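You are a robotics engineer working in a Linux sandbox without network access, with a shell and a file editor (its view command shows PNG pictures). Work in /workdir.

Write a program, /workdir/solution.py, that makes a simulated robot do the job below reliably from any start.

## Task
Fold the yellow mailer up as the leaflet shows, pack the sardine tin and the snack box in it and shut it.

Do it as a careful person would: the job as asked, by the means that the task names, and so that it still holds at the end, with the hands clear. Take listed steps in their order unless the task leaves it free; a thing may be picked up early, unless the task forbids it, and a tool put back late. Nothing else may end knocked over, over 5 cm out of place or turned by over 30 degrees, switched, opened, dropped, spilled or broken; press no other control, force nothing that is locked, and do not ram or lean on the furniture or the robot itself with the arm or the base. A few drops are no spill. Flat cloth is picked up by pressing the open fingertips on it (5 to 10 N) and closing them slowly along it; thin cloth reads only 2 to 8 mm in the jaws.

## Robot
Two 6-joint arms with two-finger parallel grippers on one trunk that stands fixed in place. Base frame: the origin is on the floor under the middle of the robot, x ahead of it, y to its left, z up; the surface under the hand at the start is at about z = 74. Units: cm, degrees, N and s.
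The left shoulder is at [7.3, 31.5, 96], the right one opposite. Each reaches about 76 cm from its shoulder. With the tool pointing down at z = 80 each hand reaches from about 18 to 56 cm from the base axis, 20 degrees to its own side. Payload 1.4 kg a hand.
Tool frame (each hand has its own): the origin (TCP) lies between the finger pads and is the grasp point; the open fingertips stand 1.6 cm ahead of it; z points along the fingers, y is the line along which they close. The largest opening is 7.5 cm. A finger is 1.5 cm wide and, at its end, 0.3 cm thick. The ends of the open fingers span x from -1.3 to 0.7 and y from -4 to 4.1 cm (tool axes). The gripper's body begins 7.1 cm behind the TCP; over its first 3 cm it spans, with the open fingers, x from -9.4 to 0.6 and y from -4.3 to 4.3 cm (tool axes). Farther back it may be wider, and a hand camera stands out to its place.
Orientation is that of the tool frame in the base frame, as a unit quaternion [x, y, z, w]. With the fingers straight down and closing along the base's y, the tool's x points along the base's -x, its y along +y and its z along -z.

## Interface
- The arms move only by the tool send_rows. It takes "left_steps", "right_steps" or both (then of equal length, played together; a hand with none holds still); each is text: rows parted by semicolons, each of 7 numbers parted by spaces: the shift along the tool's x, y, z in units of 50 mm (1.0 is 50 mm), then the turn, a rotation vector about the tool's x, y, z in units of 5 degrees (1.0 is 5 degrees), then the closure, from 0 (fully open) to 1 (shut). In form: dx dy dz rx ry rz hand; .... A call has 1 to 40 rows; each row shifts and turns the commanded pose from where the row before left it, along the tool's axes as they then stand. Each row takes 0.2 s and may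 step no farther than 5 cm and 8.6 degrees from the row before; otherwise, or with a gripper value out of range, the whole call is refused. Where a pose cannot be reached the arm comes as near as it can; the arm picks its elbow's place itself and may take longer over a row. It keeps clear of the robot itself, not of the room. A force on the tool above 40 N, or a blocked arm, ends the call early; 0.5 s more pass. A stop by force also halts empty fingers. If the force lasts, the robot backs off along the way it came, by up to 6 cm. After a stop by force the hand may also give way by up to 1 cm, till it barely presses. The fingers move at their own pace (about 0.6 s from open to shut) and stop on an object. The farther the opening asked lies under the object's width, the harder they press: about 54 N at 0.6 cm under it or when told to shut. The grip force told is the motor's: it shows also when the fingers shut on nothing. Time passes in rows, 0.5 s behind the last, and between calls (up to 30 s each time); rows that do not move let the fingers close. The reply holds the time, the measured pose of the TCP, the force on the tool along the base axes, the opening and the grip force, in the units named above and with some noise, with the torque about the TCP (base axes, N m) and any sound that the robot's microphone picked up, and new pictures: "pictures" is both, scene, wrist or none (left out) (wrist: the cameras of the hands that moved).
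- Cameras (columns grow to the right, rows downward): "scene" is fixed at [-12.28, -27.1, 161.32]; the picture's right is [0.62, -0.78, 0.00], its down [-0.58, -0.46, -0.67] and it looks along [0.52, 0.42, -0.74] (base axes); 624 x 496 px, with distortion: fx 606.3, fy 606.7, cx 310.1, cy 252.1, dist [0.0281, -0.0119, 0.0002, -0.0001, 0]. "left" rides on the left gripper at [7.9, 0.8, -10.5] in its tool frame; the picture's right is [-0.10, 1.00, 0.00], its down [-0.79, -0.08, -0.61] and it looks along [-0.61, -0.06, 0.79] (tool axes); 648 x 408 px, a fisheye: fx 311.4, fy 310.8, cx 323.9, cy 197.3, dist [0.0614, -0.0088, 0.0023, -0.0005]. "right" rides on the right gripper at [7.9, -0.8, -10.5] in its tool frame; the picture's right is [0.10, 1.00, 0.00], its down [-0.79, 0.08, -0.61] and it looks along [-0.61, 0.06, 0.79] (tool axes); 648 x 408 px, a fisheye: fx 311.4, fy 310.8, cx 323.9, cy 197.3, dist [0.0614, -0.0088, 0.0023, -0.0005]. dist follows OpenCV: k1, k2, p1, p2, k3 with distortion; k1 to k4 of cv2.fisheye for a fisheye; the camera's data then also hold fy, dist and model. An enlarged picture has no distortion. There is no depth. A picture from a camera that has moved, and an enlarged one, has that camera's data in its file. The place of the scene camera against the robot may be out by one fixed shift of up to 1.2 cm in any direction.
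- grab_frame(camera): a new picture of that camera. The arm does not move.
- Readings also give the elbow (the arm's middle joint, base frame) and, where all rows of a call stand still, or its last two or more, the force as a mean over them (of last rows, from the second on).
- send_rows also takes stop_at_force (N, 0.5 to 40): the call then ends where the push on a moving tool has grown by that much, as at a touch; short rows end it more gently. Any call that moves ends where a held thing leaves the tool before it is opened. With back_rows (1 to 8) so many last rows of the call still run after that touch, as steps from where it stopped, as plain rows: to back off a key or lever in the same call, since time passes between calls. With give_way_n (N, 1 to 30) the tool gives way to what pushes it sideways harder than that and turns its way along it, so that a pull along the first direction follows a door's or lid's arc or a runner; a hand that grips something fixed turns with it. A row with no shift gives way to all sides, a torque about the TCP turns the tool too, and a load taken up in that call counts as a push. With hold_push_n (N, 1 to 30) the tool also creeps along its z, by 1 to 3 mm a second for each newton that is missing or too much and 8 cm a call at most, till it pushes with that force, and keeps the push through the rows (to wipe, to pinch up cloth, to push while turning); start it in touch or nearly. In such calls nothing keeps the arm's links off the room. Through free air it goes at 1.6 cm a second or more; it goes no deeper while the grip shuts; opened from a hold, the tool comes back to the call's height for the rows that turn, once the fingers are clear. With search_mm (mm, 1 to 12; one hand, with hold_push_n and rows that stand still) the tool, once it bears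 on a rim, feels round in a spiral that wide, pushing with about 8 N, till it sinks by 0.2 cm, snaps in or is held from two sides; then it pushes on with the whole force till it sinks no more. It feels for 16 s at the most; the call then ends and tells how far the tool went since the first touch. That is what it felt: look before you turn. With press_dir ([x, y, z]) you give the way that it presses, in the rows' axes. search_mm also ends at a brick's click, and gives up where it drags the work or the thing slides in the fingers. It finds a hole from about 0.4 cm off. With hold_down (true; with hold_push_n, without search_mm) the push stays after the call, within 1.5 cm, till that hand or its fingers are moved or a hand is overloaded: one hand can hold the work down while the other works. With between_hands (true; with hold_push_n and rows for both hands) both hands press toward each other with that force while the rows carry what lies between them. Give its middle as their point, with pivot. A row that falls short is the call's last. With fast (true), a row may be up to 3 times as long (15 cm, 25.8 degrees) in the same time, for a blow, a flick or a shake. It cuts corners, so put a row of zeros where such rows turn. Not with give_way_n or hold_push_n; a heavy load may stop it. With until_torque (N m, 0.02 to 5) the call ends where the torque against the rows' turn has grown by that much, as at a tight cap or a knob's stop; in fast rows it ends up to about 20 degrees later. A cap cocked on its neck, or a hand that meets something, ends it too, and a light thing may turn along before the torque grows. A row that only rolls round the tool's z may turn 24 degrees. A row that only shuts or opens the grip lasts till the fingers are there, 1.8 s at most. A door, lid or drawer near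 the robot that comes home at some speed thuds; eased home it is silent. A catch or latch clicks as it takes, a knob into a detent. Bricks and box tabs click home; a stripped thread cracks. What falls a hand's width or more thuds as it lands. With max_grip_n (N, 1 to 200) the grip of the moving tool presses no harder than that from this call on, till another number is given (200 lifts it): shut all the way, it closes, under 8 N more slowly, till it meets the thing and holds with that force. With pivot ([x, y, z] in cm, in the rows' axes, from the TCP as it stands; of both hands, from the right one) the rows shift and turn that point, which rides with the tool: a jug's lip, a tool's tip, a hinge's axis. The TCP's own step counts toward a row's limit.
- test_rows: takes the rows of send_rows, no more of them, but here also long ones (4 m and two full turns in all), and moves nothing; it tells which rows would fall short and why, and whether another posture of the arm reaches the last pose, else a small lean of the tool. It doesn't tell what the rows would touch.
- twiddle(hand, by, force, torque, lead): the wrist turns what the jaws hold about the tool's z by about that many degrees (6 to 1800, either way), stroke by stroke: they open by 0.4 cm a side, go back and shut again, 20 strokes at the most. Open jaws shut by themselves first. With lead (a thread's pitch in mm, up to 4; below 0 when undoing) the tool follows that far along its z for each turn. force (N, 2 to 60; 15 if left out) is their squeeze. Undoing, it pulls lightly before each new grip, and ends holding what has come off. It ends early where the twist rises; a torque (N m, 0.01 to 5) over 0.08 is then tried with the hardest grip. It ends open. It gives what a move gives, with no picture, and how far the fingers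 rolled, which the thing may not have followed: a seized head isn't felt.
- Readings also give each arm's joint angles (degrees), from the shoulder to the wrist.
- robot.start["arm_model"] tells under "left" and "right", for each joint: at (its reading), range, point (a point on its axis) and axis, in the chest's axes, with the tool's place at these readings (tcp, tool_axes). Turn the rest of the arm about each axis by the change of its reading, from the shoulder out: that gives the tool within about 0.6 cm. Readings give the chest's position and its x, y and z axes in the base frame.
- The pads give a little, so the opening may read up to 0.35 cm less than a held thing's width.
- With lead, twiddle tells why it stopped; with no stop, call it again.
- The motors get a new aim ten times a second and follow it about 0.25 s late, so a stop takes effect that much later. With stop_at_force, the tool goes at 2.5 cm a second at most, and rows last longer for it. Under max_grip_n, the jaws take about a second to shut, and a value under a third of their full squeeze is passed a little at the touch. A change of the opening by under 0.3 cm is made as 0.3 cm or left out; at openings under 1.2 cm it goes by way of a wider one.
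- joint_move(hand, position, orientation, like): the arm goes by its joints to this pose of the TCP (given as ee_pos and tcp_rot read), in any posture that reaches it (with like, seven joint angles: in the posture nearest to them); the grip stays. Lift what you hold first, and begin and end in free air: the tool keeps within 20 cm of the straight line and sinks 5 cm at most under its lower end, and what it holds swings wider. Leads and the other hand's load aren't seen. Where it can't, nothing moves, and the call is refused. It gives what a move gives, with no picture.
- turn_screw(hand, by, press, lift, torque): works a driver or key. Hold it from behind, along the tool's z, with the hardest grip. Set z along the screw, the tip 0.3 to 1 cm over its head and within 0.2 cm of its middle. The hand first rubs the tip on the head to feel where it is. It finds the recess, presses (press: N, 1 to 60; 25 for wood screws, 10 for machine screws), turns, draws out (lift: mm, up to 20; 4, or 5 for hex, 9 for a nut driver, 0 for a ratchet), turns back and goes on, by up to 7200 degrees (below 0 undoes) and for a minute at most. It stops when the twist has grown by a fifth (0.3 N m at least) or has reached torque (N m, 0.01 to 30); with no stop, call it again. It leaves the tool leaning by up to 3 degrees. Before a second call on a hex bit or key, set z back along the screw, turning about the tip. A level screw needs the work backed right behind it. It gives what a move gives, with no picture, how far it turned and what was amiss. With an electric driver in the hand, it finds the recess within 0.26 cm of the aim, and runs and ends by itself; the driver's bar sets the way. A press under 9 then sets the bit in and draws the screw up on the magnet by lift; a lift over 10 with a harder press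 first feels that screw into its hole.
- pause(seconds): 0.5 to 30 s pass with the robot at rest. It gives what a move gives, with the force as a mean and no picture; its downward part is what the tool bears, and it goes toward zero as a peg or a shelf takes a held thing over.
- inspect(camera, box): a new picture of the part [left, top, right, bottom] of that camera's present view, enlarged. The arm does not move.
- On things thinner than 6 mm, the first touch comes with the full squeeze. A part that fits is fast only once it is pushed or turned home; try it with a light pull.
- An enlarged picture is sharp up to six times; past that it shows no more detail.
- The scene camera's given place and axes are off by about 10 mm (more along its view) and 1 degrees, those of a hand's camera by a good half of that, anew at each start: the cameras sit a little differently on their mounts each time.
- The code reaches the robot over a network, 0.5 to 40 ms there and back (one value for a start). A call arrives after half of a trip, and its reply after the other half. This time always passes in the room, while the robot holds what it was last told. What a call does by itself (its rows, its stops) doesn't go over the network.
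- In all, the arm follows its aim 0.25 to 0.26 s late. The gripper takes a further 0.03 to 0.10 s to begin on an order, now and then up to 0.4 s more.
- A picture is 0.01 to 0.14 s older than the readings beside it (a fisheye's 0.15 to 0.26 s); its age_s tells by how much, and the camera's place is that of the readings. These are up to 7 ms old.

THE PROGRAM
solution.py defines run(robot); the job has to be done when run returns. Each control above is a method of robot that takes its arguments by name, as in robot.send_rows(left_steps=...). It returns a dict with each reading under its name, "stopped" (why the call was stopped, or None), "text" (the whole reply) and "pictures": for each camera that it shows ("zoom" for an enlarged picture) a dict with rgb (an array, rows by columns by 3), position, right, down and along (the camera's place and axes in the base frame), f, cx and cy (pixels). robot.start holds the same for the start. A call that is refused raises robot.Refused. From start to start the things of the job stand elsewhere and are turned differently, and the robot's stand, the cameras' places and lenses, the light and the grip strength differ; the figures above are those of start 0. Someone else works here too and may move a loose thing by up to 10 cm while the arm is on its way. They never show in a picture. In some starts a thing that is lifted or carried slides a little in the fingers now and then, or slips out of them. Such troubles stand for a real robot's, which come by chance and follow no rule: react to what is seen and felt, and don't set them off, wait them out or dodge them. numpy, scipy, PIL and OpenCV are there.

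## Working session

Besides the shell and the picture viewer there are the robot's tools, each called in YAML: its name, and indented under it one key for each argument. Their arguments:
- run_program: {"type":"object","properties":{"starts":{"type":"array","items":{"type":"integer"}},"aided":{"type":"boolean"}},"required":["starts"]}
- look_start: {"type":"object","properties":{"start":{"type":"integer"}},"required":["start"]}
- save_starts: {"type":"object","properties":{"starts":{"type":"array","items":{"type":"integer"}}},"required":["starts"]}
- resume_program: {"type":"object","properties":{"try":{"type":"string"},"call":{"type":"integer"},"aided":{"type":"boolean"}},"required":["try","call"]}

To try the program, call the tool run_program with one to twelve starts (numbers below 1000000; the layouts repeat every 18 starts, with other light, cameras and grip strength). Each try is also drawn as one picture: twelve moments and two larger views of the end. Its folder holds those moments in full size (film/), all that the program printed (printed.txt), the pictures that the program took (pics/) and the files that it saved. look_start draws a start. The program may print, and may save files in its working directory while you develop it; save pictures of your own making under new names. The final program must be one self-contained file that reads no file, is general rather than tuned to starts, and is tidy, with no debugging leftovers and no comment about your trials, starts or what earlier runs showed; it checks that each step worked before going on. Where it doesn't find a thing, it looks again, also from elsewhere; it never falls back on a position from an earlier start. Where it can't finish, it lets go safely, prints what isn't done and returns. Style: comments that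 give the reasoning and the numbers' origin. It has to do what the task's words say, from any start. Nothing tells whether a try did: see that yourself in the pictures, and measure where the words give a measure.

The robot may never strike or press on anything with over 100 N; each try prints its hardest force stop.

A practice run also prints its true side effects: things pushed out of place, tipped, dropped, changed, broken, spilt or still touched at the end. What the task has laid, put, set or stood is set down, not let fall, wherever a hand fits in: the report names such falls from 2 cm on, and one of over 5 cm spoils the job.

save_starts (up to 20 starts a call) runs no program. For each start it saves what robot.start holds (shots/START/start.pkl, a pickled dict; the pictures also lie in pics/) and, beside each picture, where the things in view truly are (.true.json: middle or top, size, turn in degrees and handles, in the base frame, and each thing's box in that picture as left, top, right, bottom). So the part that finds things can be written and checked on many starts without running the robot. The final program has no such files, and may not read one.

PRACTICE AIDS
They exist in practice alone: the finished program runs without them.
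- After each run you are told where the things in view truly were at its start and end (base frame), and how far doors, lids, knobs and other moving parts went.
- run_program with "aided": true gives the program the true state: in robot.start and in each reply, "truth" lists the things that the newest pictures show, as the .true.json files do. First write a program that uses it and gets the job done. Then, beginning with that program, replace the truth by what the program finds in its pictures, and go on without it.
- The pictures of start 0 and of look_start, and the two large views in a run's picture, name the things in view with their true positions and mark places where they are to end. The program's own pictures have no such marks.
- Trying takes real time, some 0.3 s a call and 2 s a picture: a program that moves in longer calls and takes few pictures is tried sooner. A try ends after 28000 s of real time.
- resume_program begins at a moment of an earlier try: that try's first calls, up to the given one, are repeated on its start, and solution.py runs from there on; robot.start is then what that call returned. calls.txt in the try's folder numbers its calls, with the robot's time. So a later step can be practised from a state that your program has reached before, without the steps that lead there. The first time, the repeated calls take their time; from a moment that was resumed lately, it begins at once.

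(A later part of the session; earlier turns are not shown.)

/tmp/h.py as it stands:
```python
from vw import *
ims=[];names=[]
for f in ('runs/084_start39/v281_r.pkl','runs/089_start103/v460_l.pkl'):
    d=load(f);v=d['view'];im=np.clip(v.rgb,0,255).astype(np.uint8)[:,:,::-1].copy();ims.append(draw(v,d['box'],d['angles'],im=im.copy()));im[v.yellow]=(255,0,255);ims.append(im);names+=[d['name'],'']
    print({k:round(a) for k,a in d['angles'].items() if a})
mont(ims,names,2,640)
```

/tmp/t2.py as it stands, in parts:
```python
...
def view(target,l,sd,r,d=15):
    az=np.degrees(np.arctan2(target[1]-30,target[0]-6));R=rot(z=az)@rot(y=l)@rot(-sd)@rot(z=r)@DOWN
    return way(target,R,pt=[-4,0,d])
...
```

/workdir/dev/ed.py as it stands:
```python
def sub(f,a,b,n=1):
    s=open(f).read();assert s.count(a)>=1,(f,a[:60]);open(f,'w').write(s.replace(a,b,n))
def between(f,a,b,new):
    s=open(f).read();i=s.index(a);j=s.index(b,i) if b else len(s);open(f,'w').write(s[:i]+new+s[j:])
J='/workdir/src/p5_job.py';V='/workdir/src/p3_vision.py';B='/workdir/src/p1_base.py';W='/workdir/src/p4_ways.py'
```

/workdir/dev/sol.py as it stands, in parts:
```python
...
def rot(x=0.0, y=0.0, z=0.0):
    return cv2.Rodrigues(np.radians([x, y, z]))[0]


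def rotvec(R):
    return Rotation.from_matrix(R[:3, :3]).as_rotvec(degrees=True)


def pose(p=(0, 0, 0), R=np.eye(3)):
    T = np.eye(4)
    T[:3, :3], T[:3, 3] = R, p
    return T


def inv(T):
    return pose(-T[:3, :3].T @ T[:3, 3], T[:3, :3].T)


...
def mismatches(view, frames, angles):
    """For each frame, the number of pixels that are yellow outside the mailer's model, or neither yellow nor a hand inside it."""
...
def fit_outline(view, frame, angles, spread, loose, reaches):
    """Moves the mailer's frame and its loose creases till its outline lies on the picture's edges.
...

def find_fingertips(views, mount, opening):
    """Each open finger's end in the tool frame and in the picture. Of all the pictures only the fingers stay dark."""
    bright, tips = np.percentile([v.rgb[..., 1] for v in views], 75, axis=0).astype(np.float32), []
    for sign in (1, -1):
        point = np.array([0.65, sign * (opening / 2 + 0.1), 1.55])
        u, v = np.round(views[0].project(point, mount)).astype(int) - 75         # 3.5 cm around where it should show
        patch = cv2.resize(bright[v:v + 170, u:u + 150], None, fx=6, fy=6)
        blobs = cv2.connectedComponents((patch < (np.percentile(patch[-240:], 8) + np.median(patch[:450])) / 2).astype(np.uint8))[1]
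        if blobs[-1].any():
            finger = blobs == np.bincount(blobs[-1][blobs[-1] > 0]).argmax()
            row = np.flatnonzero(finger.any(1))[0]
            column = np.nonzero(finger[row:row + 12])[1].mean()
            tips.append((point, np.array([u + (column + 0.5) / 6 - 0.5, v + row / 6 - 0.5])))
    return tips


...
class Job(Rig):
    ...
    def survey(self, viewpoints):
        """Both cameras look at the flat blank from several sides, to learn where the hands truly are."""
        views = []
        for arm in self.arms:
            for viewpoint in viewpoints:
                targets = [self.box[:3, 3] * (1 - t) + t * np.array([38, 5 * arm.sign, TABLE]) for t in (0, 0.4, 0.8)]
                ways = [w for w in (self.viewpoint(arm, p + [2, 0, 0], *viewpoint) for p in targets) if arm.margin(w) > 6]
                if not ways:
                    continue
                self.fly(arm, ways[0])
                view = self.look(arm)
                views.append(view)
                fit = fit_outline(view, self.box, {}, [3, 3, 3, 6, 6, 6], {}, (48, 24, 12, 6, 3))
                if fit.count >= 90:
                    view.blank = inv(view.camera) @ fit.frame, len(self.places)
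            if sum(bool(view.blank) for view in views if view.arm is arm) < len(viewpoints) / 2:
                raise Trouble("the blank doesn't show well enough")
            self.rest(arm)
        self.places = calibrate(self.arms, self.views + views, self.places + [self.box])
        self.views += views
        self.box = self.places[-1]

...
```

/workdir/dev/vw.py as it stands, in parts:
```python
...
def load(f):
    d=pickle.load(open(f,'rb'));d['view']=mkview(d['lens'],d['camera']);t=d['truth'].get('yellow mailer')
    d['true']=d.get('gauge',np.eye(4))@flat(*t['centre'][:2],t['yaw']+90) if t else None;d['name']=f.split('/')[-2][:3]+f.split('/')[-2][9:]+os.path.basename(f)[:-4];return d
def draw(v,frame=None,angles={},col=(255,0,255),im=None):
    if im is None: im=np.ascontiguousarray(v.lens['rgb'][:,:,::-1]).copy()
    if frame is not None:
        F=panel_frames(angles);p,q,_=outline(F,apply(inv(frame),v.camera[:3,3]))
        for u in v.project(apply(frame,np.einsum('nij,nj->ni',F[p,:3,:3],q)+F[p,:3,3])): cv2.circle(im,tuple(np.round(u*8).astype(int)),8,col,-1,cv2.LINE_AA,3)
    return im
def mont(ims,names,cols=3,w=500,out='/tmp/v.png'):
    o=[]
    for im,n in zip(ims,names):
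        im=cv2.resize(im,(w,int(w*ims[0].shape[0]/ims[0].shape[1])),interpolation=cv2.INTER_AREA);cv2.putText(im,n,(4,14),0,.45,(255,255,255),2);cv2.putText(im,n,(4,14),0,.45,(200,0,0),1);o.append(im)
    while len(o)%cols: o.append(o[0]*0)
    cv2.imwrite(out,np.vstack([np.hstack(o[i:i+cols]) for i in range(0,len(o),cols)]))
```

```bash
cd /workdir; cat src/p4_ways.py; cat dev/h.py; cat dev/lg
```

```text
# ---------------------------------------------------------------- strokes
# All in the mailer's frame and for the left hand; the right hand's are their mirror images.

def across(lean=0.0, pitch=0.0):
    """Jaws closing along X. The wrist leans to the hand's own side and, by pitch, toward the lid."""
    return rot(y=pitch) @ rot(-lean) @ rot(z=-90) @ DOWN


def along(lean=0.0, pitch=0.0):
    """The same with the jaws closing along Y."""
    return rot(-lean) @ rot(y=pitch) @ DOWN


def slanted(elevation, azimuth=0.0, spin=0.0):
    """Fingers coming in low from the side, the wrist swung toward the front by azimuth."""
    return rot(z=azimuth) @ along(90 - elevation) @ rot(z=-spin)


def finger(gap, side, x=0.1):
    """The inner edge of one finger's end. For across, side 1 is the finger nearer the lid."""
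    return [x, side * gap / 2, 1.6]


def rolled(angle):
    """The floor tipped up about the back crease."""
    return about([HALF_X, 0, CARD / 2], rot(y=angle))


def heeled(y):
    """The mailer tipped toward the hand's own side, about the line at y, till the far side's edge is 4.5 cm high."""
    return about([0, y, 0], rot(-np.degrees(4.5 / (y + 23.75))))


def overlook(swing, y=0, distance=20):
    """The camera looks at the whole mailer from 30 cm away, from the side and by swing from the front."""
    return way([1, y, 5], rot(z=swing) @ across(28), 7.5, pt=[-2, 0, distance]).but(pt=TIP)


def beside():
    """High beside the mailer: the way from one stroke to the next leads through here."""
    return way([-2, 27, 14], rot(z=30) @ across(30), 3)


def pinch(pitch, x=-5.4, z=CARD, gap=7.5, press=0):
    """One fingertip on the floor next to the front crease, the other beyond the front wall's edge."""
    return way([x, 3, z], across(0, pitch), gap, [0, 0, -press], finger(gap, 1))


def wall_grip(angle, gap=None, back=0.0):
    """The front wall between the pads. The hand leans to its own side to leave the middle free."""
    return way([-HALF_X, 4.2 + back * sind(42), 2.55 + back * cosd(42)], across(42), gap).moved(
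        about([-HALF_X, 0, CARD / 2], rot(y=angle - 90)))


def lid_push(angle, r, y, off, elevation, azimuth):
    """Shut fingers behind the lid, r cm from the back crease."""
    return way(on_panel("back", {"back": angle}, HALF_X + r, y, off), slanted(elevation, azimuth), 0)


# They go in flat under the wing and stand up as the lid comes over; the last column is the
# angle to which the holding hand leans the front wall meanwhile, to keep out of the lid's way.
LID_PUSH = [(50, 15, 9.8, 1.5, 17, 0, 105), (75, 14.3, 8.8, 1, 20, 3, 105), (100, 13, 8, 0.7, 28, 6, 90),
            (115, 12, 7.5, 0.6, 40, 8, 75), (128, 11, 7.5, 0.5, 52, 10, 60), (138, 9.6, 7.5, 0.4, 58, 10, 50),
            (147, 8.5, 7.5, 0.3, 62, 10, 46)]


def back_ear_push(wall, angle, u, r, off, azimuth):
    """Shut fingers on the back ear, u cm from its crease and r cm above the floor."""
    point = on_panel("left back ear", {"back": wall, "left back ear": angle}, HALF_X + r, 10 + u, off)
    return way(point, slanted(30, azimuth, 10), 0)


def front_ear_push(angle, u, off, azimuth):
    point = on_panel("left front ear", {"front": 90, "left front ear": angle}, -HALF_X - 3, 10 + u, off)
    return way(point, slanted(42, azimuth, -90), 0)


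# A crease keeps a little over half of its greatest bend, so the ears go to 160 to stay at 90.
# The back ear is pushed low down, where the push doesn't bend its wall back.
BACK_EAR = [(0, 8, 1.5, 1.8, 2), (0, 4.2, 1.5, 1.8, 2), (30, 4.2, 1.5, 0.8, 10), (60, 4.2, 1.5, 0.6, 18),
            (90, 4.2, 1.4, 0.4, 25), (120, 4.2, 1.4, 0.3, 28), (145, 4.3, 1.4, 0.4, 30), (160, 4.4, 1.4, 0.5, 32)]
FRONT_EAR = [(0, 8, 1.6, 5), (0, 4, 1.6, 5), (30, 4.1, 0.6, 5), (60, 4.2, 0.6, 3), (90, 4.2, 0.6, 0),
             (120, 4.2, 0.5, -3), (145, 4.3, 0.4, -6), (160, 4.4, 0.3, -8)]


def side_push(outer, over, u, off, lean, gap, pitch, x):
    """The leading finger under the inner wall, u cm from its crease; over is the bend of both top creases."""
    top = min(0.72 * over, 92)
    point = on_panel("left inner", {"left outer": outer, "left top": top, "left inner": over - top}, x, 17.31 + u, off)
    return way(point, along(lean, pitch), gap, [0, 0, -3 * (over > 80)], finger(gap, -1))


# The shut fingers raise the side; then they open, so that the trailing one stays outside the
# outer wall while the leading one draws the inner wall over and down.
SIDE_PUSH = [(20, 0, 4.4, 1.5, 55, 0, -22, 1), (40, 0, 4.5, 0.7, 55, 0, -28, 1.5), (65, 0, 4.6, 0.3, 52, 0, -38, 2.2),
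             (92, 0, 4.6, 0.1, 46, 3, -45, 2.5), (90, 35, 4.6, 0.1, 40, 6, -45, 2.5), (90, 65, 4.6, 0, 32, 7, -45, 2.5),
             (90, 90, 4.6, 0, 25, 7.2, -45, 2.5), (90, 112, 4.7, 0, 18, 6.5, -45, 2.5),
             (90, 135, 4.9, 0, 10, 5, -45, 2.5), (90, 152, 5.2, 0, 3, 3.8, -45, 2.5)]


def side_catch(y, z, lean, gap, inward, down):
    """The trailing fingertip on the outer wall."""
    return way([2.5, y, z], along(lean, -45), gap, [0, -inward, -down], finger(gap, 1))


# A side that has been bent before is raised by the trailing finger, while the other passes over it and then closes in.
SIDE_CATCH = [(22, 3.8, 52, 7.5, 0, 0), (10.5, 3.8, 52, 7.5, 1.5, 0), (10.5, 3.2, 30, 6, 1.5, 0), (10.5, 2.4, 13, 4.5, 0.5, 1.5),
              (10.5, 1.8, 5, 3.5, 0, 3)]


def side_grip(gap, z, y=9.9, press=0, pt=TIP):
    """The jaws astride the doubled side wall, so low that the palm lies just over its top."""
    return way([2.5, y, z], along(0, -45), gap).but(force=[0, 0, -press], pt=pt)


PALM = [0.6, 0, -7.1]


def wing_push(angle, u, off, gap, lid=0, push=0):
    """The finger nearer the front leads the wing round; the lid gives way by the angle lid meanwhile."""
    point = on_panel("left wing", {"back": 88.5, "lid": lid, "left wing": angle}, LID_CREASE + 5.6, 9.21 + u, off)
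    return way(point, across(72), gap, [-push * cosd(angle), -push * sind(angle), 0], finger(gap, -1))


WING_PUSH = [(0, 8, 1.6, 5), (0, 4, 1.6, 5), (20, 4.2, 0.3, 6, 13, 4), (45, 4.1, 0.3, 7, 16, 4), (70, 3.9, 0.3, 7.5, 11, 4),
             (95, 3.8, 0.3, 7.2, 3, 4), (120, 3.8, 0.2, 6, 0, 4), (145, 4, 0.1, 4.2, 0, 4)]
# Going back, the fingertip keeps nearer the crease: should it pass the wing's edge, the pad would drag the wing open.
WING_RELEASE = [(145, 3.4, 0.1, 4.2), (120, 2.9, 0.2, 5), (95, 2.7, 0.3, 5.5), (60, 3, 1.5, 5.5)]


def wing_pinch(gap):
    """The wing and the lid between the pads."""
    return way([6.3, 5.2, 11.9], across(72), gap)


def backstop(push=0.0):
    """Shut fingers behind the back wall, so that the mailer can't slide away from the lid's hand."""
    return way([6.9, 1.2, 3.1], slanted(20), 0, [-push, 0, 0])


def lid_angles(lid, tuck=0):
    return {"back": 89.5, "lid": lid, "tuck": tuck}


def tuck_grip(angle, gap=None, back=0.0):
    """The tuck flap of the upright lid between the pads, turned to the angle."""
    lying = way([TUCK_CREASE + 3.3 + back * sind(35), 5.3 + back * cosd(35), CARD / 2], rot(y=90) @ across(55) @ rot(z=180), gap)
    return lying.moved(fold(lid_angles(0, angle))["tuck"])


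HINGE = np.array([6.2, 0, 6.44])        # a point of the lid's crease


def on_tuck(lid, tuck, u=3.8, off=0.0):
    return on_panel("tuck", lid_angles(lid, tuck), TUCK_CREASE + u, -3, off)


def tuck_push(lid, tuck, pitch, gap, off=0.0):
    """The front fingertip alone on the tuck flap."""
    return way(on_tuck(lid, tuck, off=off), across(25, pitch), gap, pt=finger(gap, -1, 0.6))


def tuck_force(lid, tuck):
    """Most of the force that both creases (up to 0.22 N m each) ask of that fingertip."""
    normal = np.interp(tuck, [41, 80, 110], [0, 16, 22]) / 3.8
    lengthwise = (np.interp(lid, [0, 20, 70], [0, 16, 22]) - normal * (3.8 + 11.92 * cosd(tuck))) / (11.92 * sind(tuck))
    return 0.75 * rot(y=-lid - tuck) @ [-normal, 0, lengthwise]


# The lid gives way while the flap bends; along these pairs of angles the fingertip doesn't slide.
# The rear finger keeps off the lid so far: it would squeeze a blunt corner out of the jaws.
TUCK_PUSH = [(10, 45, -26, 7.5), (20, 50, -23, 7.5), (29, 56, -20, 7.5), (35, 66, -17, 7.5), (39, 80, -15, 7.2),
             (42, 94, -14, 6.8), (44, 106, -13, 6.4)]


def corner_pinch(lid, tuck):
    """The front fingertip on the tuck flap and the rear one on the lid."""
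    d = on_panel("lid", lid_angles(lid, tuck), TUCK_CREASE - 4.5, -3) - on_tuck(lid, tuck)
    return way(on_tuck(lid, tuck), across(25, -np.degrees(np.arctan2(d[2], d[0]))), length(d), [1.5, 0, -2], finger(length(d), -1, 0.6))


def edge_push(lid, off=0.0, back=0.0):
    """The rear finger's pad on the lid's edge, with the tuck flap between the jaws."""
    return way(on_panel("lid", lid_angles(lid), TUCK_CREASE, -3, off), across(25, -47), 7.5, pt=[0.1, 3.75, back]).but(pt=[0.1, 3.75, 0])


def edge_lift(lid, tuck, ahead=0.0, above=0.0):
    """The front finger's pad under the end of the tuck flap."""
    return way(on_tuck(lid, tuck, 5.76) + [-ahead, 0, above], across(25, -45), 7.5, pt=[0.1, -3.75, -0.2])


def lid_drive(lid, x, z, gap, press):
    """The front fingertip waits at the rim while the hand pitches, so that the rear one takes the lid down."""
    height = CARD / 2 - (x - HALF_X) * cosd(lid - 0.5) - (z - 6.44) * sind(lid - 0.5)
    pitch = np.degrees(np.arccos(np.clip(height / gap, -1, 1))) - lid
    return way([x, -3, z], across(25, pitch), gap, [0, 0, -press], finger(gap, -1, 0.6))


DRIVE = [(75, -5.6, 7, 6, 2), (81, -6.2, 6.9, 6.3, 3), (85, -6.8, 6.6, 7.2, 3), (89, -7, 6.3, 7.5, 3)]


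def lid_press(press, z=6.6):
    """Both fingertips on the shut lid, near its front edge."""
    return way([-3.5, 0, z], across(15), 2, [0, 0, -press])
"""harness: logging, truth, save/resume"""
import sol,pickle,sys,time,os
from sol import *
np.set_printoptions(suppress=True,precision=2,linewidth=220)
AB={'front wall':'FW','back wall':'BW','lid':'L','tuck flap':'T'}
for s_ in('left','right'):
    for n_,k_ in(('front ear','FE'),('back ear','BE'),('outer wall','O'),('wall top','P'),('inner wall','I'),('lid wing','W')): AB[f'{s_} {n_}']=s_[0]+k_
class Dev(Job):
    quiet=False
    def __init__(s,robot,load=None):
        s.f=open('log.txt','w');s.n=0;s.truth={};s.now={};s.note(robot.start);s.start=int(os.getcwd().split('start')[-1])
        if load:
            s.robot,s.reply,s.clicks=robot,robot.start,0
            vars(s).update(pickle.load(open(f'/workdir/runs/{load[0]:03d}_start{s.start}/{load[1]}.state','rb')));s.note(robot.start)
            
            for a in s.arms: a.update(robot.start);a.sure=getattr(a,'sure',True)
        else: super().__init__(robot)
    def save(s,name):
        pickle.dump({k:v for k,v in {**vars(s),'views':[]}.items() if k not in('robot','reply','f','start')},open(f'{name}.state','wb'));s.log('SAVED',name,s.n)
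    def run(s,first=0,last=99):
        for i,(name,f,*a) in enumerate(s.steps()):
            if first<=i<=last:
                s.save(i)
                if not s.attempt(name,f,*a): s.log('GAVE UP',name);break
                if 'pack' in name: s.log('SHOWN',round(s.shown))
        else: s.save(min(last,i)+1);s.log('DONE')
        if last==99:
            for a in s.arms: s.withdraw(a)
            s.look_from_scene();s.log('END',' '.join(f"{AB.get(n,n)}{t['now']:.0f}" for n,t in sorted(s.truth.items()) if 'now' in t and abs(t['now']-90)>2.5),'t',round(s.reply['time']))
    def attempt(s,name,f,*a):
        def g(*a):
            try: f(*a)
            except Trouble as e:
                import traceback;s.log('TROUBLE',name,'|',str(e)[:110],[f'{t.name}:{t.lineno}' for t in traceback.extract_tb(e.__traceback__)[1:3]]);raise
        return super().attempt(name,g,*a)
    def log(s,*a): print(*a,file=s.f,flush=True)
    def note(s,r):
        if 'truth' in r: s.now={t['name'].replace('yellow mailer ',''):t for t in r['truth']};s.truth.update(s.now)
    def call(s,control,**k):
        r=super().call(control,**k);s.n+=1;s.note(r)
        if control=='joint_move': s.log('  JOINT',s.n,k['hand'],r['time'],(np.array(k['position'])-r[k['hand']+'_ee_pos']).round(2))
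        x=[l for l in r['text'].split('\n') if l and not l.startswith(('time','left_','right_','chest','left joints','right joints','stops so far','stopped in','picture','taken','left:','right:','scene:','zoom:'))]
        s.extra=getattr(s,'extra',[])+([r['stopped']] if r.get('stopped') else [])+[l[:150] for l in x];return r
    def truebox(s):
        t=s.truth['yellow mailer'];return s.gauge@flat(*t['centre'][:2],t['yaw']+90)
    def state(s):
        o=' '.join(f"{AB.get(n,n)}{t['now']:.0f}" for n,t in sorted(s.now.items()) if 'now' in t and abs(t['now'])>1.5 and not(n[0] in'lr' and n!='lid' and abs(t['now']-90)<2.6))
        t=s.now.get('yellow mailer')
        if t and s.box is not None:
            D=inv(s.box)@s.truebox();o+=f" dM({D[0,3]:.1f},{D[1,3]:.1f},{heading(D):.0f})"+(f"t{t['tilt']}" if t['tilt'] else '')
        for n in('sardine tin','snack box'):
            if n in s.now:
                c=np.array(s.now[n]['centre']);k='_'+n
                if length(c-getattr(s,k,c*0))>1: o+=f" {n[:3]}{c.round(1).tolist()},{s.now[n]['yaw']:.0f}";setattr(s,k,c)
        return o
    def move(s,plan,*a,**k):
        try: return super().move(plan,*a,**k)
        finally:
            f=sys._getframe(1)
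            while f.f_code.co_name in('go','fly','travel','move','settle','jaws','reach'): f=f.f_back
            if f.f_code.co_name!='look': s.show(f'{f.f_code.co_name}:{f.f_lineno}',plan)
    def jaws(s,arm,*a):
        super().jaws(arm,*a);s.show('jaws',[arm])
    def show(s,tag,arms=()):
        o='';B=s.box if s.box is not None else np.eye(4)
        for a in arms:
            p=apply(inv(B)@a.true(),a.aim.pt);e=p-apply(inv(B),a.aim.point);F=B[:3,:3].T@s.reply[a.name+'_force']
            o+=f" {a.name[0].upper()}({p[0]:.1f},{p[1]:.1f},{p[2]:.1f})"+(f"e({e[0]:.1f},{e[1]:.1f},{e[2]:.1f})" if length(e)>.35 else '')+(f"F({F[0]:.0f},{F[1]:.0f},{F[2]:.0f})" if length(F)>5 else '')+f" o{a.opening}"
        s.log(f"#{s.n} {tag} t{s.reply['time']:.0f}{o} | {s.state()}",*s.extra);s.extra=[]
    def look(s,arm):
        v=super().look(arm);pickle.dump(dict(lens=v.lens,camera=v.camera,box=s.box,truth=s.truth,q=arm.q,angles=s.angles,gauge=s.gauge,tag=sys._getframe(1).f_code.co_name),open(f'v{s.n:03d}_{arm.name[0]}.pkl','wb'));return v
    def snap(s,name,c=(0,0,3),half=25):
        v=s.look_from_scene();p=apply(s.box,c);u=v.project(p);k=half*v.lens['f']/length(p-v.camera[:3,3])
        r=s.call('inspect',camera='scene',box=[int(b) for b in(max(0,u[0]-k),max(0,u[1]-k*.8),min(624,u[0]+k),min(496,u[1]+k*.8))]);cv2.imwrite(f's{s.n:03d}_{name}.png',r['pictures']['zoom']['rgb'][:,:,::-1])
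    def cam(s,arm,name):
        v=s.look(arm);cv2.imwrite(f's{s.n:03d}_{name}.png',v.lens['rgb'][:,:,::-1]);return v
    def trueangles(s):
        M={'front wall':'front','back wall':'back','lid':'lid','tuck flap':'tuck'}
        for a in('left','right'):
            for n,k in(('front ear',)*2,('back ear',)*2,('outer wall','outer'),('wall top','top'),('inner wall','inner'),('lid wing','wing')): M[f'{a} {n}']=f'{a} {k}'
        return {M[n]:t['now'] for n,t in s.truth.items() if n in M}
    cheat=False;gauge=np.eye(4)
    def measure(s,view,loose):
        b0=s.box;A0=dict(s.angles);r=super().measure(view,loose)
        if 'yellow mailer' not in s.truth: return r
        T=s.trueangles();D=inv(s.truebox())@s.box;D0=inv(s.truebox())@b0
        s.log(f"  MEASURE err({D[0,3]:.2f},{D[1,3]:.2f},{heading(D):.1f}) prior({D0[0,3]:.1f},{D0[1,3]:.1f},{heading(D0):.0f})",*[f"{n} {A0[n]:.0f}>{s.angles[n]:.1f}/{T.get(n,-99):.1f}" for n in loose],s.fit.count,round(s.fit.share,2),'' if r else 'REJECTED')
        if s.cheat:
            if length(D[:2,3])>.8 or abs(heading(D))>3: s.box=s.truebox();s.log('  CHEAT box')
            for n in loose:
                if n in T and abs(T[n]-s.angles[n])>4: s.angles[n]=T[n];s.log('  CHEAT',n)
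        return r
    def survey(s,v):
        t=time.process_time();super().survey(v);s.gauge=np.eye(4);D=inv(s.truebox())@s.box if s.truth else np.eye(4)
        s.log('SURVEY',[sum(v.arm is a and bool(v.blank) for v in s.views) for a in s.arms],'rms',calibrate.rms.round(2),'err',D[:2,3],round(heading(D),1),'cpu',round(time.process_time()-t))
        if s.truth: s.gauge=s.box@inv(s.truebox())@s.gauge
    def measure_room(s):
        super().measure_room();s.log('ROOM',{k:int(v) for k,v in s.room.items()});pickle.dump(([(v.lens,v.camera) for v in s.views],s.box,s.items,s.truth,s.free),open('room.pkl','wb'))
#!/bin/bash
# lg try start [from-call [to-call]]
f=$(ls -d /workdir/runs/$(printf %03d $((10#$1)))_start$2)/log.txt
awk -v a=${3:-0} -v b=${4:-99999} '/^#/{n=substr($1,2)+0} n>=a&&n<=b' $f | grep -vE '^#[0-9]+ (survey|rest):' | grep -vE '^\s+(~|\^|File "solution|try:)' | cut -c1-${W:-190}
```

```bash
cd /workdir; cp -r src bak/src112; W=200 dev/lg 112 129 | head -40; ls runs/112_start129 | head -30
```

```text
SAVED 0 0
#7 look_out:994 t7 L(39.8,38.1,99.0) o7.49 | 
#11 look_out:994 t12 R(39.9,-37.9,99.0)F(-5,1,-3) o7.49 | 
TROUBLE find the things | the blank doesn't show well enough ['prepare:1676', 'survey:94']
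#28 withdraw:1705 t33 L(-5.9,7.0,27.3) o7.49 |  dM(-0.6,-1.0,-1)
#35 look_out:994 t40 L(19.3,37.8,25.1)F(-5,1,-3) o7.49 |  dM(-0.6,-1.0,-1)
#39 look_out:994 t45 R(3.6,-36.4,25.0)F(-5,2,-2) o7.49 |  dM(-0.6,-1.0,-1)
TROUBLE find the things | the blank doesn't show well enough ['prepare:1676', 'survey:94']
#56 withdraw:1705 t66 L(-6.1,7.0,27.2) o7.49 |  dM(-0.6,-1.0,-1)
#63 look_out:994 t73 L(19.3,37.8,25.0) o7.49 |  dM(-0.6,-1.0,-1)
#67 look_out:994 t78 R(3.6,-36.5,25.1) o7.49 |  dM(-0.6,-1.0,-1)
TROUBLE find the things | the blank doesn't show well enough ['prepare:1676', 'survey:94']
#84 withdraw:1705 t99 L(-5.9,6.9,27.2) o7.49 |  dM(-0.6,-1.0,-1)
#91 look_out:994 t106 L(19.2,37.8,24.9) o7.49 |  dM(-0.6,-1.0,-1)
#95 look_out:994 t111 R(3.7,-36.4,24.9)F(-6,2,-3) o7.49 |  dM(-0.6,-1.0,-1)
TROUBLE find the things | the blank doesn't show well enough ['prepare:1676', 'survey:94']
#112 withdraw:1705 t132 L(-6.1,6.8,27.0) o7.49 |  dM(-0.6,-1.0,-1)
#119 look_out:994 t139 L(19.1,37.8,25.0) o7.49 |  dM(-0.6,-1.0,-1)
#123 look_out:994 t144 R(3.5,-36.5,25.1) o7.49 |  dM(-0.6,-1.0,-1)
TROUBLE find the things | the blank doesn't show well enough ['prepare:1676', 'survey:94']
#140 withdraw:1705 t165 L(-6.0,6.8,26.9) o7.49 |  dM(-0.6,-1.0,-1)
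#147 look_out:994 t172 L(19.1,37.7,24.9)F(-7,1,-4) o7.49 |  dM(-0.6,-1.0,-1)
#151 look_out:994 t177 R(3.6,-36.7,25.0)F(-5,2,-3) o7.49 |  dM(-0.6,-1.0,-1)
TROUBLE find the things | the blank doesn't show well enough ['prepare:1676', 'survey:94']
#168 withdraw:1705 t198 L(-6.0,6.6,27.0) o7.49 |  dM(-0.6,-1.0,-1)
GAVE UP find the things
END BW-0 FW0 lBE0 lFE-0 lI0 lW0 lO0 lP0 L-0 rBE0 rFE-0 rI0 rO0 rP0 t 200
0.state
calls.txt
film
film.png
log.txt
pics
printed.txt
solution.py
v003_l.pkl
v005_r.pkl
v009_l.pkl
v013_r.pkl
v018_l.pkl
v021_l.pkl
v024_l.pkl
v027_l.pkl
v032_l.pkl
v034_r.pkl
v037_l.pkl
v041_r.pkl
v046_l.pkl
v049_l.pkl
v052_l.pkl
v055_l.pkl
v060_l.pkl
v062_r.pkl
v065_l.pkl
v069_r.pkl
v074_l.pkl
v077_l.pkl
```

```bash
cd /workdir; cat dev/vw.py; cat dev/recal.py; cat dev/py; cat dev/mont.py
```

```text
import sys,glob,pickle,os;sys.path.insert(0,'/workdir/dev')
from sol import *
np.set_printoptions(suppress=True,precision=2,linewidth=220)
def mkview(l,c):
    v=View(l);v.camera=c;return v
def load(f):
    d=pickle.load(open(f,'rb'));d['view']=mkview(d['lens'],d['camera']);t=d['truth'].get('yellow mailer')
    d['true']=d.get('gauge',np.eye(4))@flat(*t['centre'][:2],t['yaw']+90) if t else None;d['name']=f.split('/')[-2][:3]+f.split('/')[-2][9:]+os.path.basename(f)[:-4];return d
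def draw(v,frame=None,angles={},col=(255,0,255),im=None):
    if im is None: im=np.ascontiguousarray(v.lens['rgb'][:,:,::-1]).copy()
    if frame is not None:
        F=panel_frames(angles);p,q,_=outline(F,apply(inv(frame),v.camera[:3,3]))
        for u in v.project(apply(frame,np.einsum('nij,nj->ni',F[p,:3,:3],q)+F[p,:3,3])): cv2.circle(im,tuple(np.round(u*8).astype(int)),8,col,-1,cv2.LINE_AA,3)
    return im
def mont(ims,names,cols=3,w=500,out='/tmp/v.png'):
    o=[]
    for im,n in zip(ims,names):
        im=cv2.resize(im,(w,int(w*ims[0].shape[0]/ims[0].shape[1])),interpolation=cv2.INTER_AREA);cv2.putText(im,n,(4,14),0,.45,(255,255,255),2);cv2.putText(im,n,(4,14),0,.45,(200,0,0),1);o.append(im)
    while len(o)%cols: o.append(o[0]*0)
    cv2.imwrite(out,np.vstack([np.hstack(o[i:i+cols]) for i in range(0,len(o),cols)]))
from vw import *
d='/workdir/runs/103_start118/'
S=pickle.load(open(d+'3.state','rb'))
ims=[];names=[]
for a in (S['left'],S['right']):
    V=[load(f) for f in sorted(glob.glob(d+f'v*_{a.name[0]}.pkl'))]
    first=[D['view'] for D in V if int(D['name'][-5:-2])<42]
    allv=first+[D['view'] for D in V if int(D['name'][-5:-2])>123]
    for vs in(first,allv):
        tips=find_fingertips(vs,a.mount,7.5)
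        print(a.name,len(vs),[(vs[0].project(p,a.mount),u) for p,u in tips])
        im=np.percentile([v.rgb for v in vs],75,axis=0).clip(0,255).astype(np.uint8)[:,:,::-1].copy()
        for p,u in tips:
            cv2.circle(im,tuple(np.round(u).astype(int)),2,(255,0,255),-1);cv2.circle(im,tuple(np.round(vs[0].project(p,a.mount)).astype(int)),2,(0,0,255),-1)
        ims.append(im[100:260,150:450]);names.append(a.name)
mont(ims,names,2,700)
#!/bin/bash
/workdir/dev/build.sh; PYTHONPATH=$PYTHONPATH:/workdir/dev exec python3 "$@"
#!/usr/bin/env python3
import sys,cv2,numpy as np,os
# mont.py out cols width files...
out,cols,w=sys.argv[1],int(sys.argv[2]),int(sys.argv[3])
ims=[]
for f in sys.argv[4:]:
    im=cv2.imread(f); s=w/im.shape[1]
    im=cv2.resize(im,None,fx=s,fy=s,interpolation=cv2.INTER_AREA if s<1 else cv2.INTER_CUBIC)
    cv2.putText(im,os.path.basename(f)[:-4],(4,14),0,0.45,(255,0,255),1)
    ims.append(im)
rows=[]
for i in range(0,len(ims),cols):
    r=ims[i:i+cols]; h=max(x.shape[0] for x in r)
    row=np.zeros((h,w*cols,3),np.uint8)
    for j,x in enumerate(r): row[:x.shape[0],j*w:j*w+min(w,x.shape[1])]=x[:,:w]
    rows.append(row)
cv2.imwrite(out,np.vstack(rows))
```

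```bash
cd /workdir; cat > /tmp/a.py <<'E'
from vw import *
ims=[];names=[]
for f in ['v018_l','v021_l','v024_l','v027_l']:
    D=load(f'/workdir/runs/112_start129/{f}.pkl');v=D['view']
    fit=fit_outline(v,D['box'],{},[3,3,3,6,6,6],{},(48,24,12,6,3))
    print(f,fit.count,fit.share,(inv(D['box'])@fit.frame)[:3,3],rotvec(inv(D['box'])@fit.frame))
    im=draw(v,D['box']);im=draw(v,fit.frame,col=(255,0,0),im=im);ims.append(im);names.append(f)
mont(ims,names,2,700)
E
dev/py /tmp/a.py
```

```text
v018_l 28 0.1958041958041958 [-0.29  1.47  1.41] [-11.18   4.3   -2.48]
v021_l 25 0.21551724137931033 [-1.43 -0.99  2.22] [-5.59 -2.72 -1.88]
v024_l 126 0.9692307692307692 [-0.15 -1.47  1.69] [-4.36 -8.28 -2.29]
v027_l 23 0.14935064935064934 [-0.73 -3.14  2.04] [-3.9  -0.64  1.11]
```

View /tmp/v.png

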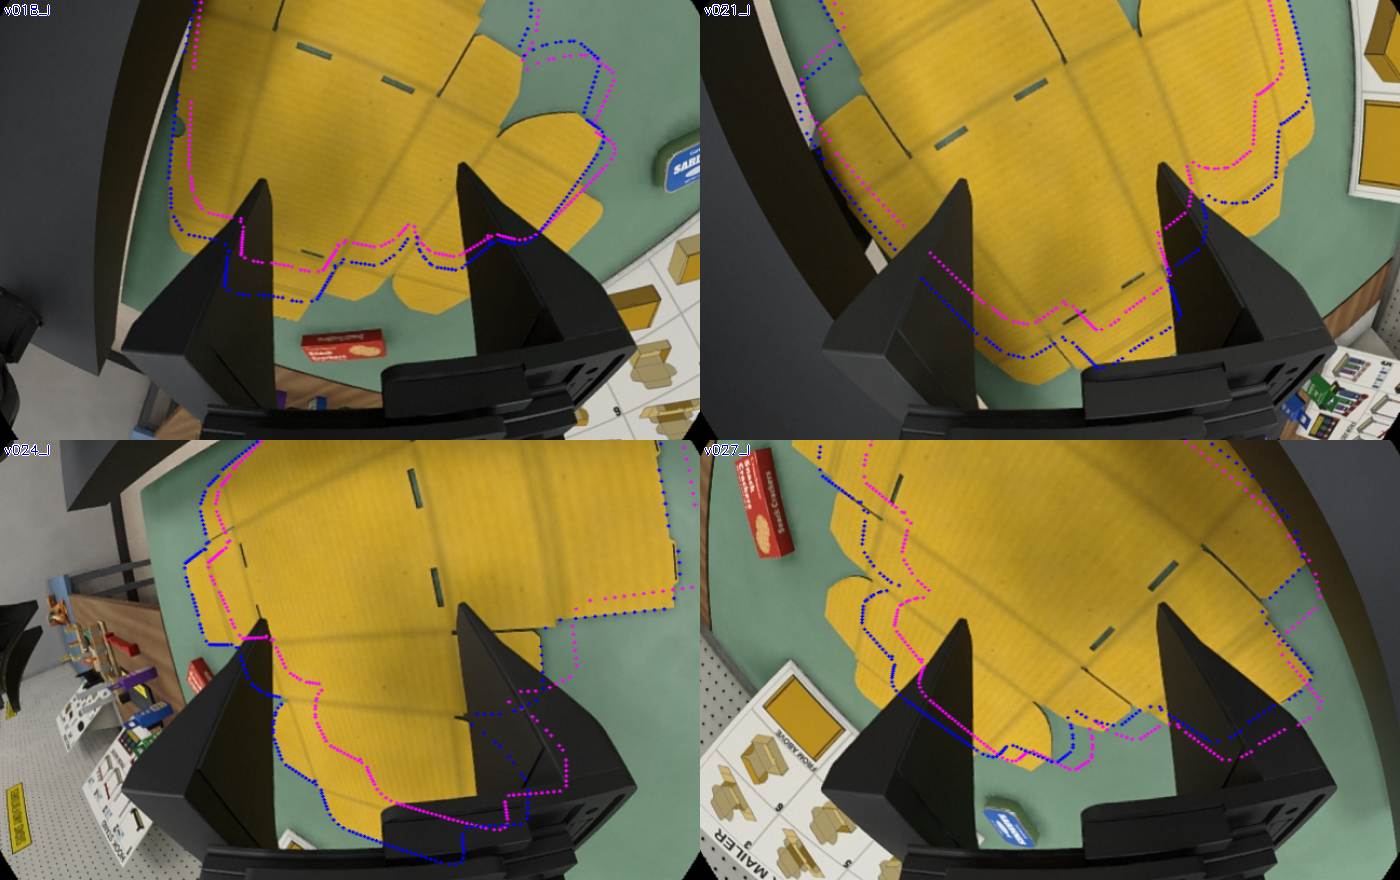

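```bash
cd /workdir; cat > /tmp/e.py <<'E'
from ed import *
sub(V,'''def find_fingertips(''','''def fit_blank(view, frame):
    """The flat blank as a camera sees it that may be turned by up to 14 degrees from its reading."""
    def fit_from(frame):
        return fit_outline(view, frame, {}, [3, 3, 3, 6, 6, 6], {}, (48, 24, 12, 6, 3))

    fit = fit_from(frame)
    if fit.share < 0.7:
        around = [view.camera @ pose(R=rot(*turn)) @ inv(view.camera) @ frame for turn in product(range(-12, 13, 4), range(-12, 13, 4), (-6, 0, 6))]
        fit = max([fit] + [fit_from(around[i]) for i in np.argsort(mismatches(view, around, {}))[:3]], key=lambda f: f.count)
    return fit


def find_fingertips(''')
sub(J,'''fit = fit_outline(view, self.box, {}, [3, 3, 3, 6, 6, 6], {}, (48, 24, 12, 6, 3))''','''fit = fit_blank(view, self.box)''')
E
PYTHONPATH=dev python3 /tmp/e.py; cat > /tmp/a.py <<'E'
from vw import *
import time
ims=[];names=[]
for f in ['v018_l','v021_l','v024_l','v027_l']:
    D=load(f'/workdir/runs/112_start129/{f}.pkl');v=D['view']
    t=time.time();fit=fit_blank(v,D['box'])
    print(f,fit.count,fit.share,(inv(D['box'])@fit.frame)[:3,3],rotvec(inv(D['box'])@fit.frame),time.time()-t)
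    im=draw(v,D['box']);im=draw(v,fit.frame,col=(255,0,0),im=im);ims.append(im);names.append(f)
mont(ims,names,2,700)
E
dev/py /tmp/a.py; W=200 dev/lg 112 130 | sed -n '/SAVED 5/,$p' | head -70
```

```text
v018_l 149 0.9802631578947368 [-0.83 -3.55  3.16] [-6.71 -4.94 -2.98] 0.1873950958251953
v021_l 99 0.9611650485436893 [-2.14 -4.32  3.26] [-6.99 -2.1  -3.26] 0.16141152381896973
v024_l 126 0.9692307692307692 [-0.15 -1.47  1.69] [-4.36 -8.28 -2.29] 0.02892279624938965
v027_l 128 0.8767123287671232 [-2.44 -3.96  3.99] [-5.52 -5.33 -2.6 ] 0.16095757484436035
SAVED 5 238
#239 locate:1052 t348 R(-9.8,-1.8,20.4)e(-0.1,0.4,0.2) o7.47 | FW66 dM(0.0,-0.1,0)
  MEASURE err(-0.07,0.06,-0.3) prior(-0.0,0.1,-0) front 62>61.6/65.5 172 0.93 
#243 drag:1077 t354 L(3.0,13.5,9.1) o0.0 | FW66 dM(0.1,-0.1,0)
#244 drag:1077 t356 R(3.3,-13.5,9.3)e(0.3,0.0,0.3)F(-8,4,-0) o0.0 | FW66 dM(0.1,-0.1,0)
#245 drag:1078 t358 L(3.2,13.4,1.1) o0.0 R(3.2,-13.5,1.2)F(-7,3,2) o0.0 |  dM(0.1,-0.1,0)
#246 drag:1078 t358 L(2.9,13.7,0.9) o0.0 R(3.0,-13.4,1.0) o0.0 |  dM(0.1,-0.1,0)
#247 drag:1078 t359 L(2.9,13.6,0.9) o0.0 R(3.0,-13.4,1.0) o0.0 |  dM(0.1,-0.1,0)
#248 drag:1079 t360 L(2.9,14.1,0.4)e(-0.1,0.6,0.1)F(0,1,13) o0.0 R(2.5,-13.3,0.2)e(-0.5,0.2,-0.1)F(0,0,10) o0.0 |  dM(0.1,-0.1,0)
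#249 drag:1090 t362 L(3.0,13.5,0.4)F(1,-2,12) o0.0 R(3.4,-13.7,0.3)e(0.4,-0.2,0.0)F(6,-2,9) o0.0 |  dM(0.7,-0.7,3)
#250 drag:1090 t363 L(3.1,13.5,0.4)F(-4,-3,8) o0.0 R(3.6,-13.8,0.4)e(0.6,-0.3,0.1)F(7,-0,9) o0.0 | FW65 dM(1.2,-0.8,4)
#251 drag:1090 t365 L(3.7,13.7,0.4)e(0.7,0.2,0.1)F(-4,-0,9) o0.0 R(3.3,-13.6,0.3)e(0.3,-0.1,-0.0)F(6,0,10) o0.0 | FW65 dM(1.5,-0.8,5)
#252 drag:1090 t366 L(4.0,13.6,0.4)e(1.0,0.1,0.1)F(-4,3,8) o0.0 R(2.9,-13.6,0.3)F(6,0,10) o0.0 | FW65 dM(1.6,-0.9,5)
#253 drag:1090 t367 L(4.6,13.0,0.6)e(1.6,-0.5,0.3) o0.0 R(2.7,-13.6,0.3)F(4,1,11) o0.0 |  dM(1.5,-1.0,7)
#254 drag:1090 t368 L(3.3,13.4,0.4)F(-4,1,7) o0.0 R(2.9,-13.6,0.2)F(5,2,10) o0.0 |  dM(0.9,-1.0,10)
#255 drag:1090 t369 L(2.4,13.4,0.4)e(-0.6,-0.1,0.1)F(-5,2,9) o0.0 R(2.8,-13.5,0.2)F(6,2,10) o0.0 |  dM(0.6,-1.0,13)
#256 drag:1091 t370 L(2.6,13.2,0.4)e(-0.4,-0.3,0.1) o0.0 R(2.7,-13.5,0.3)F(-3,-2,5) o0.0 |  dM(0.6,-1.1,13)
#257 drag:1092 t372 L(3.2,13.2,9.0) o0.0 R(3.0,-13.7,8.9) o0.0 | FW65 dM(0.6,-1.1,13)
#260 locate:1052 t378 R(-1.4,-10.1,20.1) o7.5 | FW65 dM(0.6,-1.1,13)
  MEASURE err(0.04,0.14,-0.1) prior(-0.3,1.2,-13) front 62>64.9/65.0 175 0.96 
#264 drag:1077 t383 L(3.0,13.2,9.1)e(-0.0,-0.3,0.1) o0.0 | FW65 dM(-0.0,-0.1,0)
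#265 drag:1077 t385 R(3.2,-13.5,9.3)F(-6,-0,1) o0.0 | FW65 dM(-0.0,-0.1,0)
#266 drag:1078 t386 L(2.7,13.5,1.2) o0.0 R(3.0,-13.3,1.1) o0.0 |  dM(-0.0,-0.1,0)
#267 drag:1078 t387 L(2.7,13.6,0.9)e(-0.3,0.1,-0.1) o0.0 R(2.9,-13.4,0.8) o0.0 |  dM(-0.0,-0.1,0)
#268 drag:1078 t388 L(3.0,13.5,0.9) o0.0 R(2.9,-13.5,0.9) o0.0 |  dM(-0.0,-0.1,0)
#269 drag:1079 t389 L(2.8,13.8,0.4)e(-0.2,0.3,0.1)F(-2,1,14) o0.0 R(2.3,-13.7,0.3)e(-0.7,-0.2,-0.0)F(-1,0,11) o0.0 |  dM(-0.0,-0.1,0)
#270 drag:1090 t390 L(4.0,14.0,0.3)e(1.0,0.5,0.0)F(-8,-0,11) o0.0 R(2.8,-13.5,0.4)F(5,-0,8) o0.0 |  dM(0.8,-0.1,-1)
#271 drag:1090 t391 L(4.1,14.1,0.4)e(1.1,0.6,0.1)F(-5,0,8) o0.0 R(3.0,-13.6,0.4)F(6,0,9) o0.0 |  dM(0.9,-0.2,2)
#272 drag:1091 t392 L(4.3,13.9,0.5)e(1.3,0.4,0.2) o0.0 R(2.8,-13.7,0.3) o0.0 |  dM(0.9,-0.2,1)
#273 drag:1092 t394 L(3.5,13.7,9.0)e(0.5,0.2,0.0) o0.0 R(3.3,-13.7,9.3)e(0.3,-0.2,0.3) o0.0 | FW65 dM(0.9,-0.2,2)
#276 locate:1052 t399 R(-2.0,-10.2,20.5) o7.5 | FW65 dM(0.9,-0.2,2)
  MEASURE err(-0.18,0.12,-0.8) prior(-0.9,0.2,-2) front 65>65.1/64.8 167 0.95 
#280 take_hold:1128 t406 L(-7.5,4.3,8.5) o5.95 | FW65 dM(0.2,-0.1,1)
#281 take_hold:1129 t407 L(-6.7,4.3,2.6) o5.95 | FW65 dM(0.2,-0.1,1)
#282 take_hold:1129 t407 L(-6.7,4.3,2.3) o5.95 | FW65 dM(0.2,-0.1,1)
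#283 take_hold:1129 t408 L(-6.5,4.1,2.5) o5.95 | FW65 dM(0.2,-0.1,1)
#285 jaws t410 L(-6.2,3.9,2.7)e(0.3,-0.3,0.2) o0.2 | FW79 dM(0.3,-0.2,1)
#286 break_back_crease:1205 t411 L(-5.3,3.5,2.9)e(0.4,-0.4,0.4) o0.2 | FW88 dM(0.7,-0.7,-0)t1
#287 break_back_crease:1205 t412 L(-5.3,3.5,2.9)e(0.5,-0.4,0.3) o0.2 | FW89 dM(0.8,-0.7,-0)
#288 break_back_crease:1205 t412 L(-5.4,3.5,2.8)e(0.4,-0.4,0.3) o0.2 | FW90 dM(0.7,-0.7,1)
#289 locate:1052 t414 R(-2.3,-9.7,20.1) o7.5 | FW90 dM(0.7,-0.7,1)
  MEASURE err(0.05,0.29,-1.3) prior(-0.7,0.7,-1) back 0>0.2/0.0 120 0.83 
#292 break_back_crease:1208 t418 R(9.4,-12.2,10.2)e(-0.3,0.3,-0.1)F(-5,-1,0) o0.0 | FW90 dM(-0.0,-0.3,1)
#293 break_back_crease:1209 t419 R(9.6,-6.3,1.4) o0.0 | FW90 dM(-0.0,-0.3,1)
#294 break_back_crease:1209 t420 R(9.8,-6.4,1.3)F(-5,-2,2) o0.0 | FW90 dM(-0.0,-0.2,1)
#295 break_back_crease:1209 t421 R(9.8,-6.5,1.3) o0.0 | FW90 dM(-0.0,-0.2,1)
#296 break_back_crease:1210 t423 R(9.1,-6.8,0.4)e(-0.6,-0.3,0.1)F(-2,-1,22) o0.0 | FW89 dM(-0.1,-0.3,1)
#297 break_back_crease:1213 t426 L(0.7,4.5,13.6)e(-2.2,0.7,-0.3) o0.25 | BW52 FW68 rO2 dM(2.4,-0.2,0)t52
#299 break_back_crease:1215 t437 L(-4.3,4.4,9.7)e(-1.3,0.6,-0.7) o0.25 | BW26 FW74 rO2 dM(0.6,-0.2,0)t26
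#300 break_back_crease:1216 t439 R(8.5,-19.7,11.3) o0.0 | BW26 FW73 dM(0.8,-0.3,1)t26
#301 break_back_crease:1217 t440 L(-5.7,4.5,4.7)e(0.1,0.6,-0.4) o0.25 | BW24 FW88 dM(0.5,-0.1,1)t2
#302 break_back_crease:1218 t441 L(-5.1,3.1,4.2)e(1.0,-0.7,1.6)F(0,4,12) o0.25 | BW24 FW89 dM(1.4,-1.1,2)
#303 break_back_crease:1218 t442 L(-5.1,2.8,4.2)e(1.0,-1.1,1.7)F(-2,6,17) o0.25 | BW24 FW88 dM(1.5,-1.4,1)
#304 break_back_crease:1218 t442 L(-5.0,2.5,4.2)e(1.1,-1.3,1.6)F(-1,7,23) o0.25 | BW23 FW88 dM(1.5,-1.7,1)
#305 locate:1052 t444 R(-3.4,-9.5,20.3)F(6,1,1) o7.45 | BW23 FW88 dM(0.4,-0.2,2)
  MEASURE err(-0.14,0.34,-0.4) prior(-0.4,0.2,-2) back 28>23.3/23.4 133 0.85 
SAVED 6 307
#308 let_go:1139 t446 L(-5.4,2.4,4.3)e(0.9,-1.4,1.7) o0.25 | BW23 FW88 dM(0.9,-2.1,-1)
#309 jaws t447 L(-6.8,4.7,3.2)e(0.4,-0.7,0.7) o2.75 | BW23 FW69 dM(0.2,-0.4,-1)t1
#310 let_go:1143 t449 L(-6.0,12.1,11.5) o2.75 | BW23 FW66 dM(0.6,-0.3,-1)t19
#311 hold_for:1163 t450 L(-1.6,27.0,14.1)e(0.4,0.0,0.1) o3.05 | FW66 dM(0.6,-0.3,-1)t19
#312 locate:1052 t452 L(-4.2,8.7,20.3)e(0.4,-0.2,0.0)F(-4,4,-3) o7.45 | BW23 FW66 dM(0.6,-0.3,-1)t19
  MEASURE err(-0.61,0.30,0.8) prior(-0.6,0.3,1) front 90>90.0/65.5 56 0.32 REJECTED
#315 locate:1052 t456 L(-3.0,14.3,22.8) o7.45 | BW23 FW66 dM(0.6,-0.3,-1)t19
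  MEASURE err(-0.61,0.30,0.8) prior(-0.6,0.3,1) front 90>90.0/65.5 44 0.25 REJECTED
TROUBLE raise the back wall | the mailer is not where it should be ['raise_back_wall:1227', 'hold_for:1165']
#320 locate:1052 t465 L(-4.7,8.8,20.3) o7.45 | BW23 FW66 dM(0.6,-0.3,-1)t19
  MEASURE err(-0.61,0.30,0.8) prior(-0.6,0.3,1) front 90>90.0/65.5 57 0.31 REJECTED
#323 locate:1052 t469 L(-2.9,14.4,22.8) o7.45 | BW23 FW66 dM(0.6,-0.3,-1)t19
  MEASURE err(-0.61,0.30,0.8) prior(-0.6,0.3,1) front 90>90.0/65.5 40 0.23 REJECTED
```

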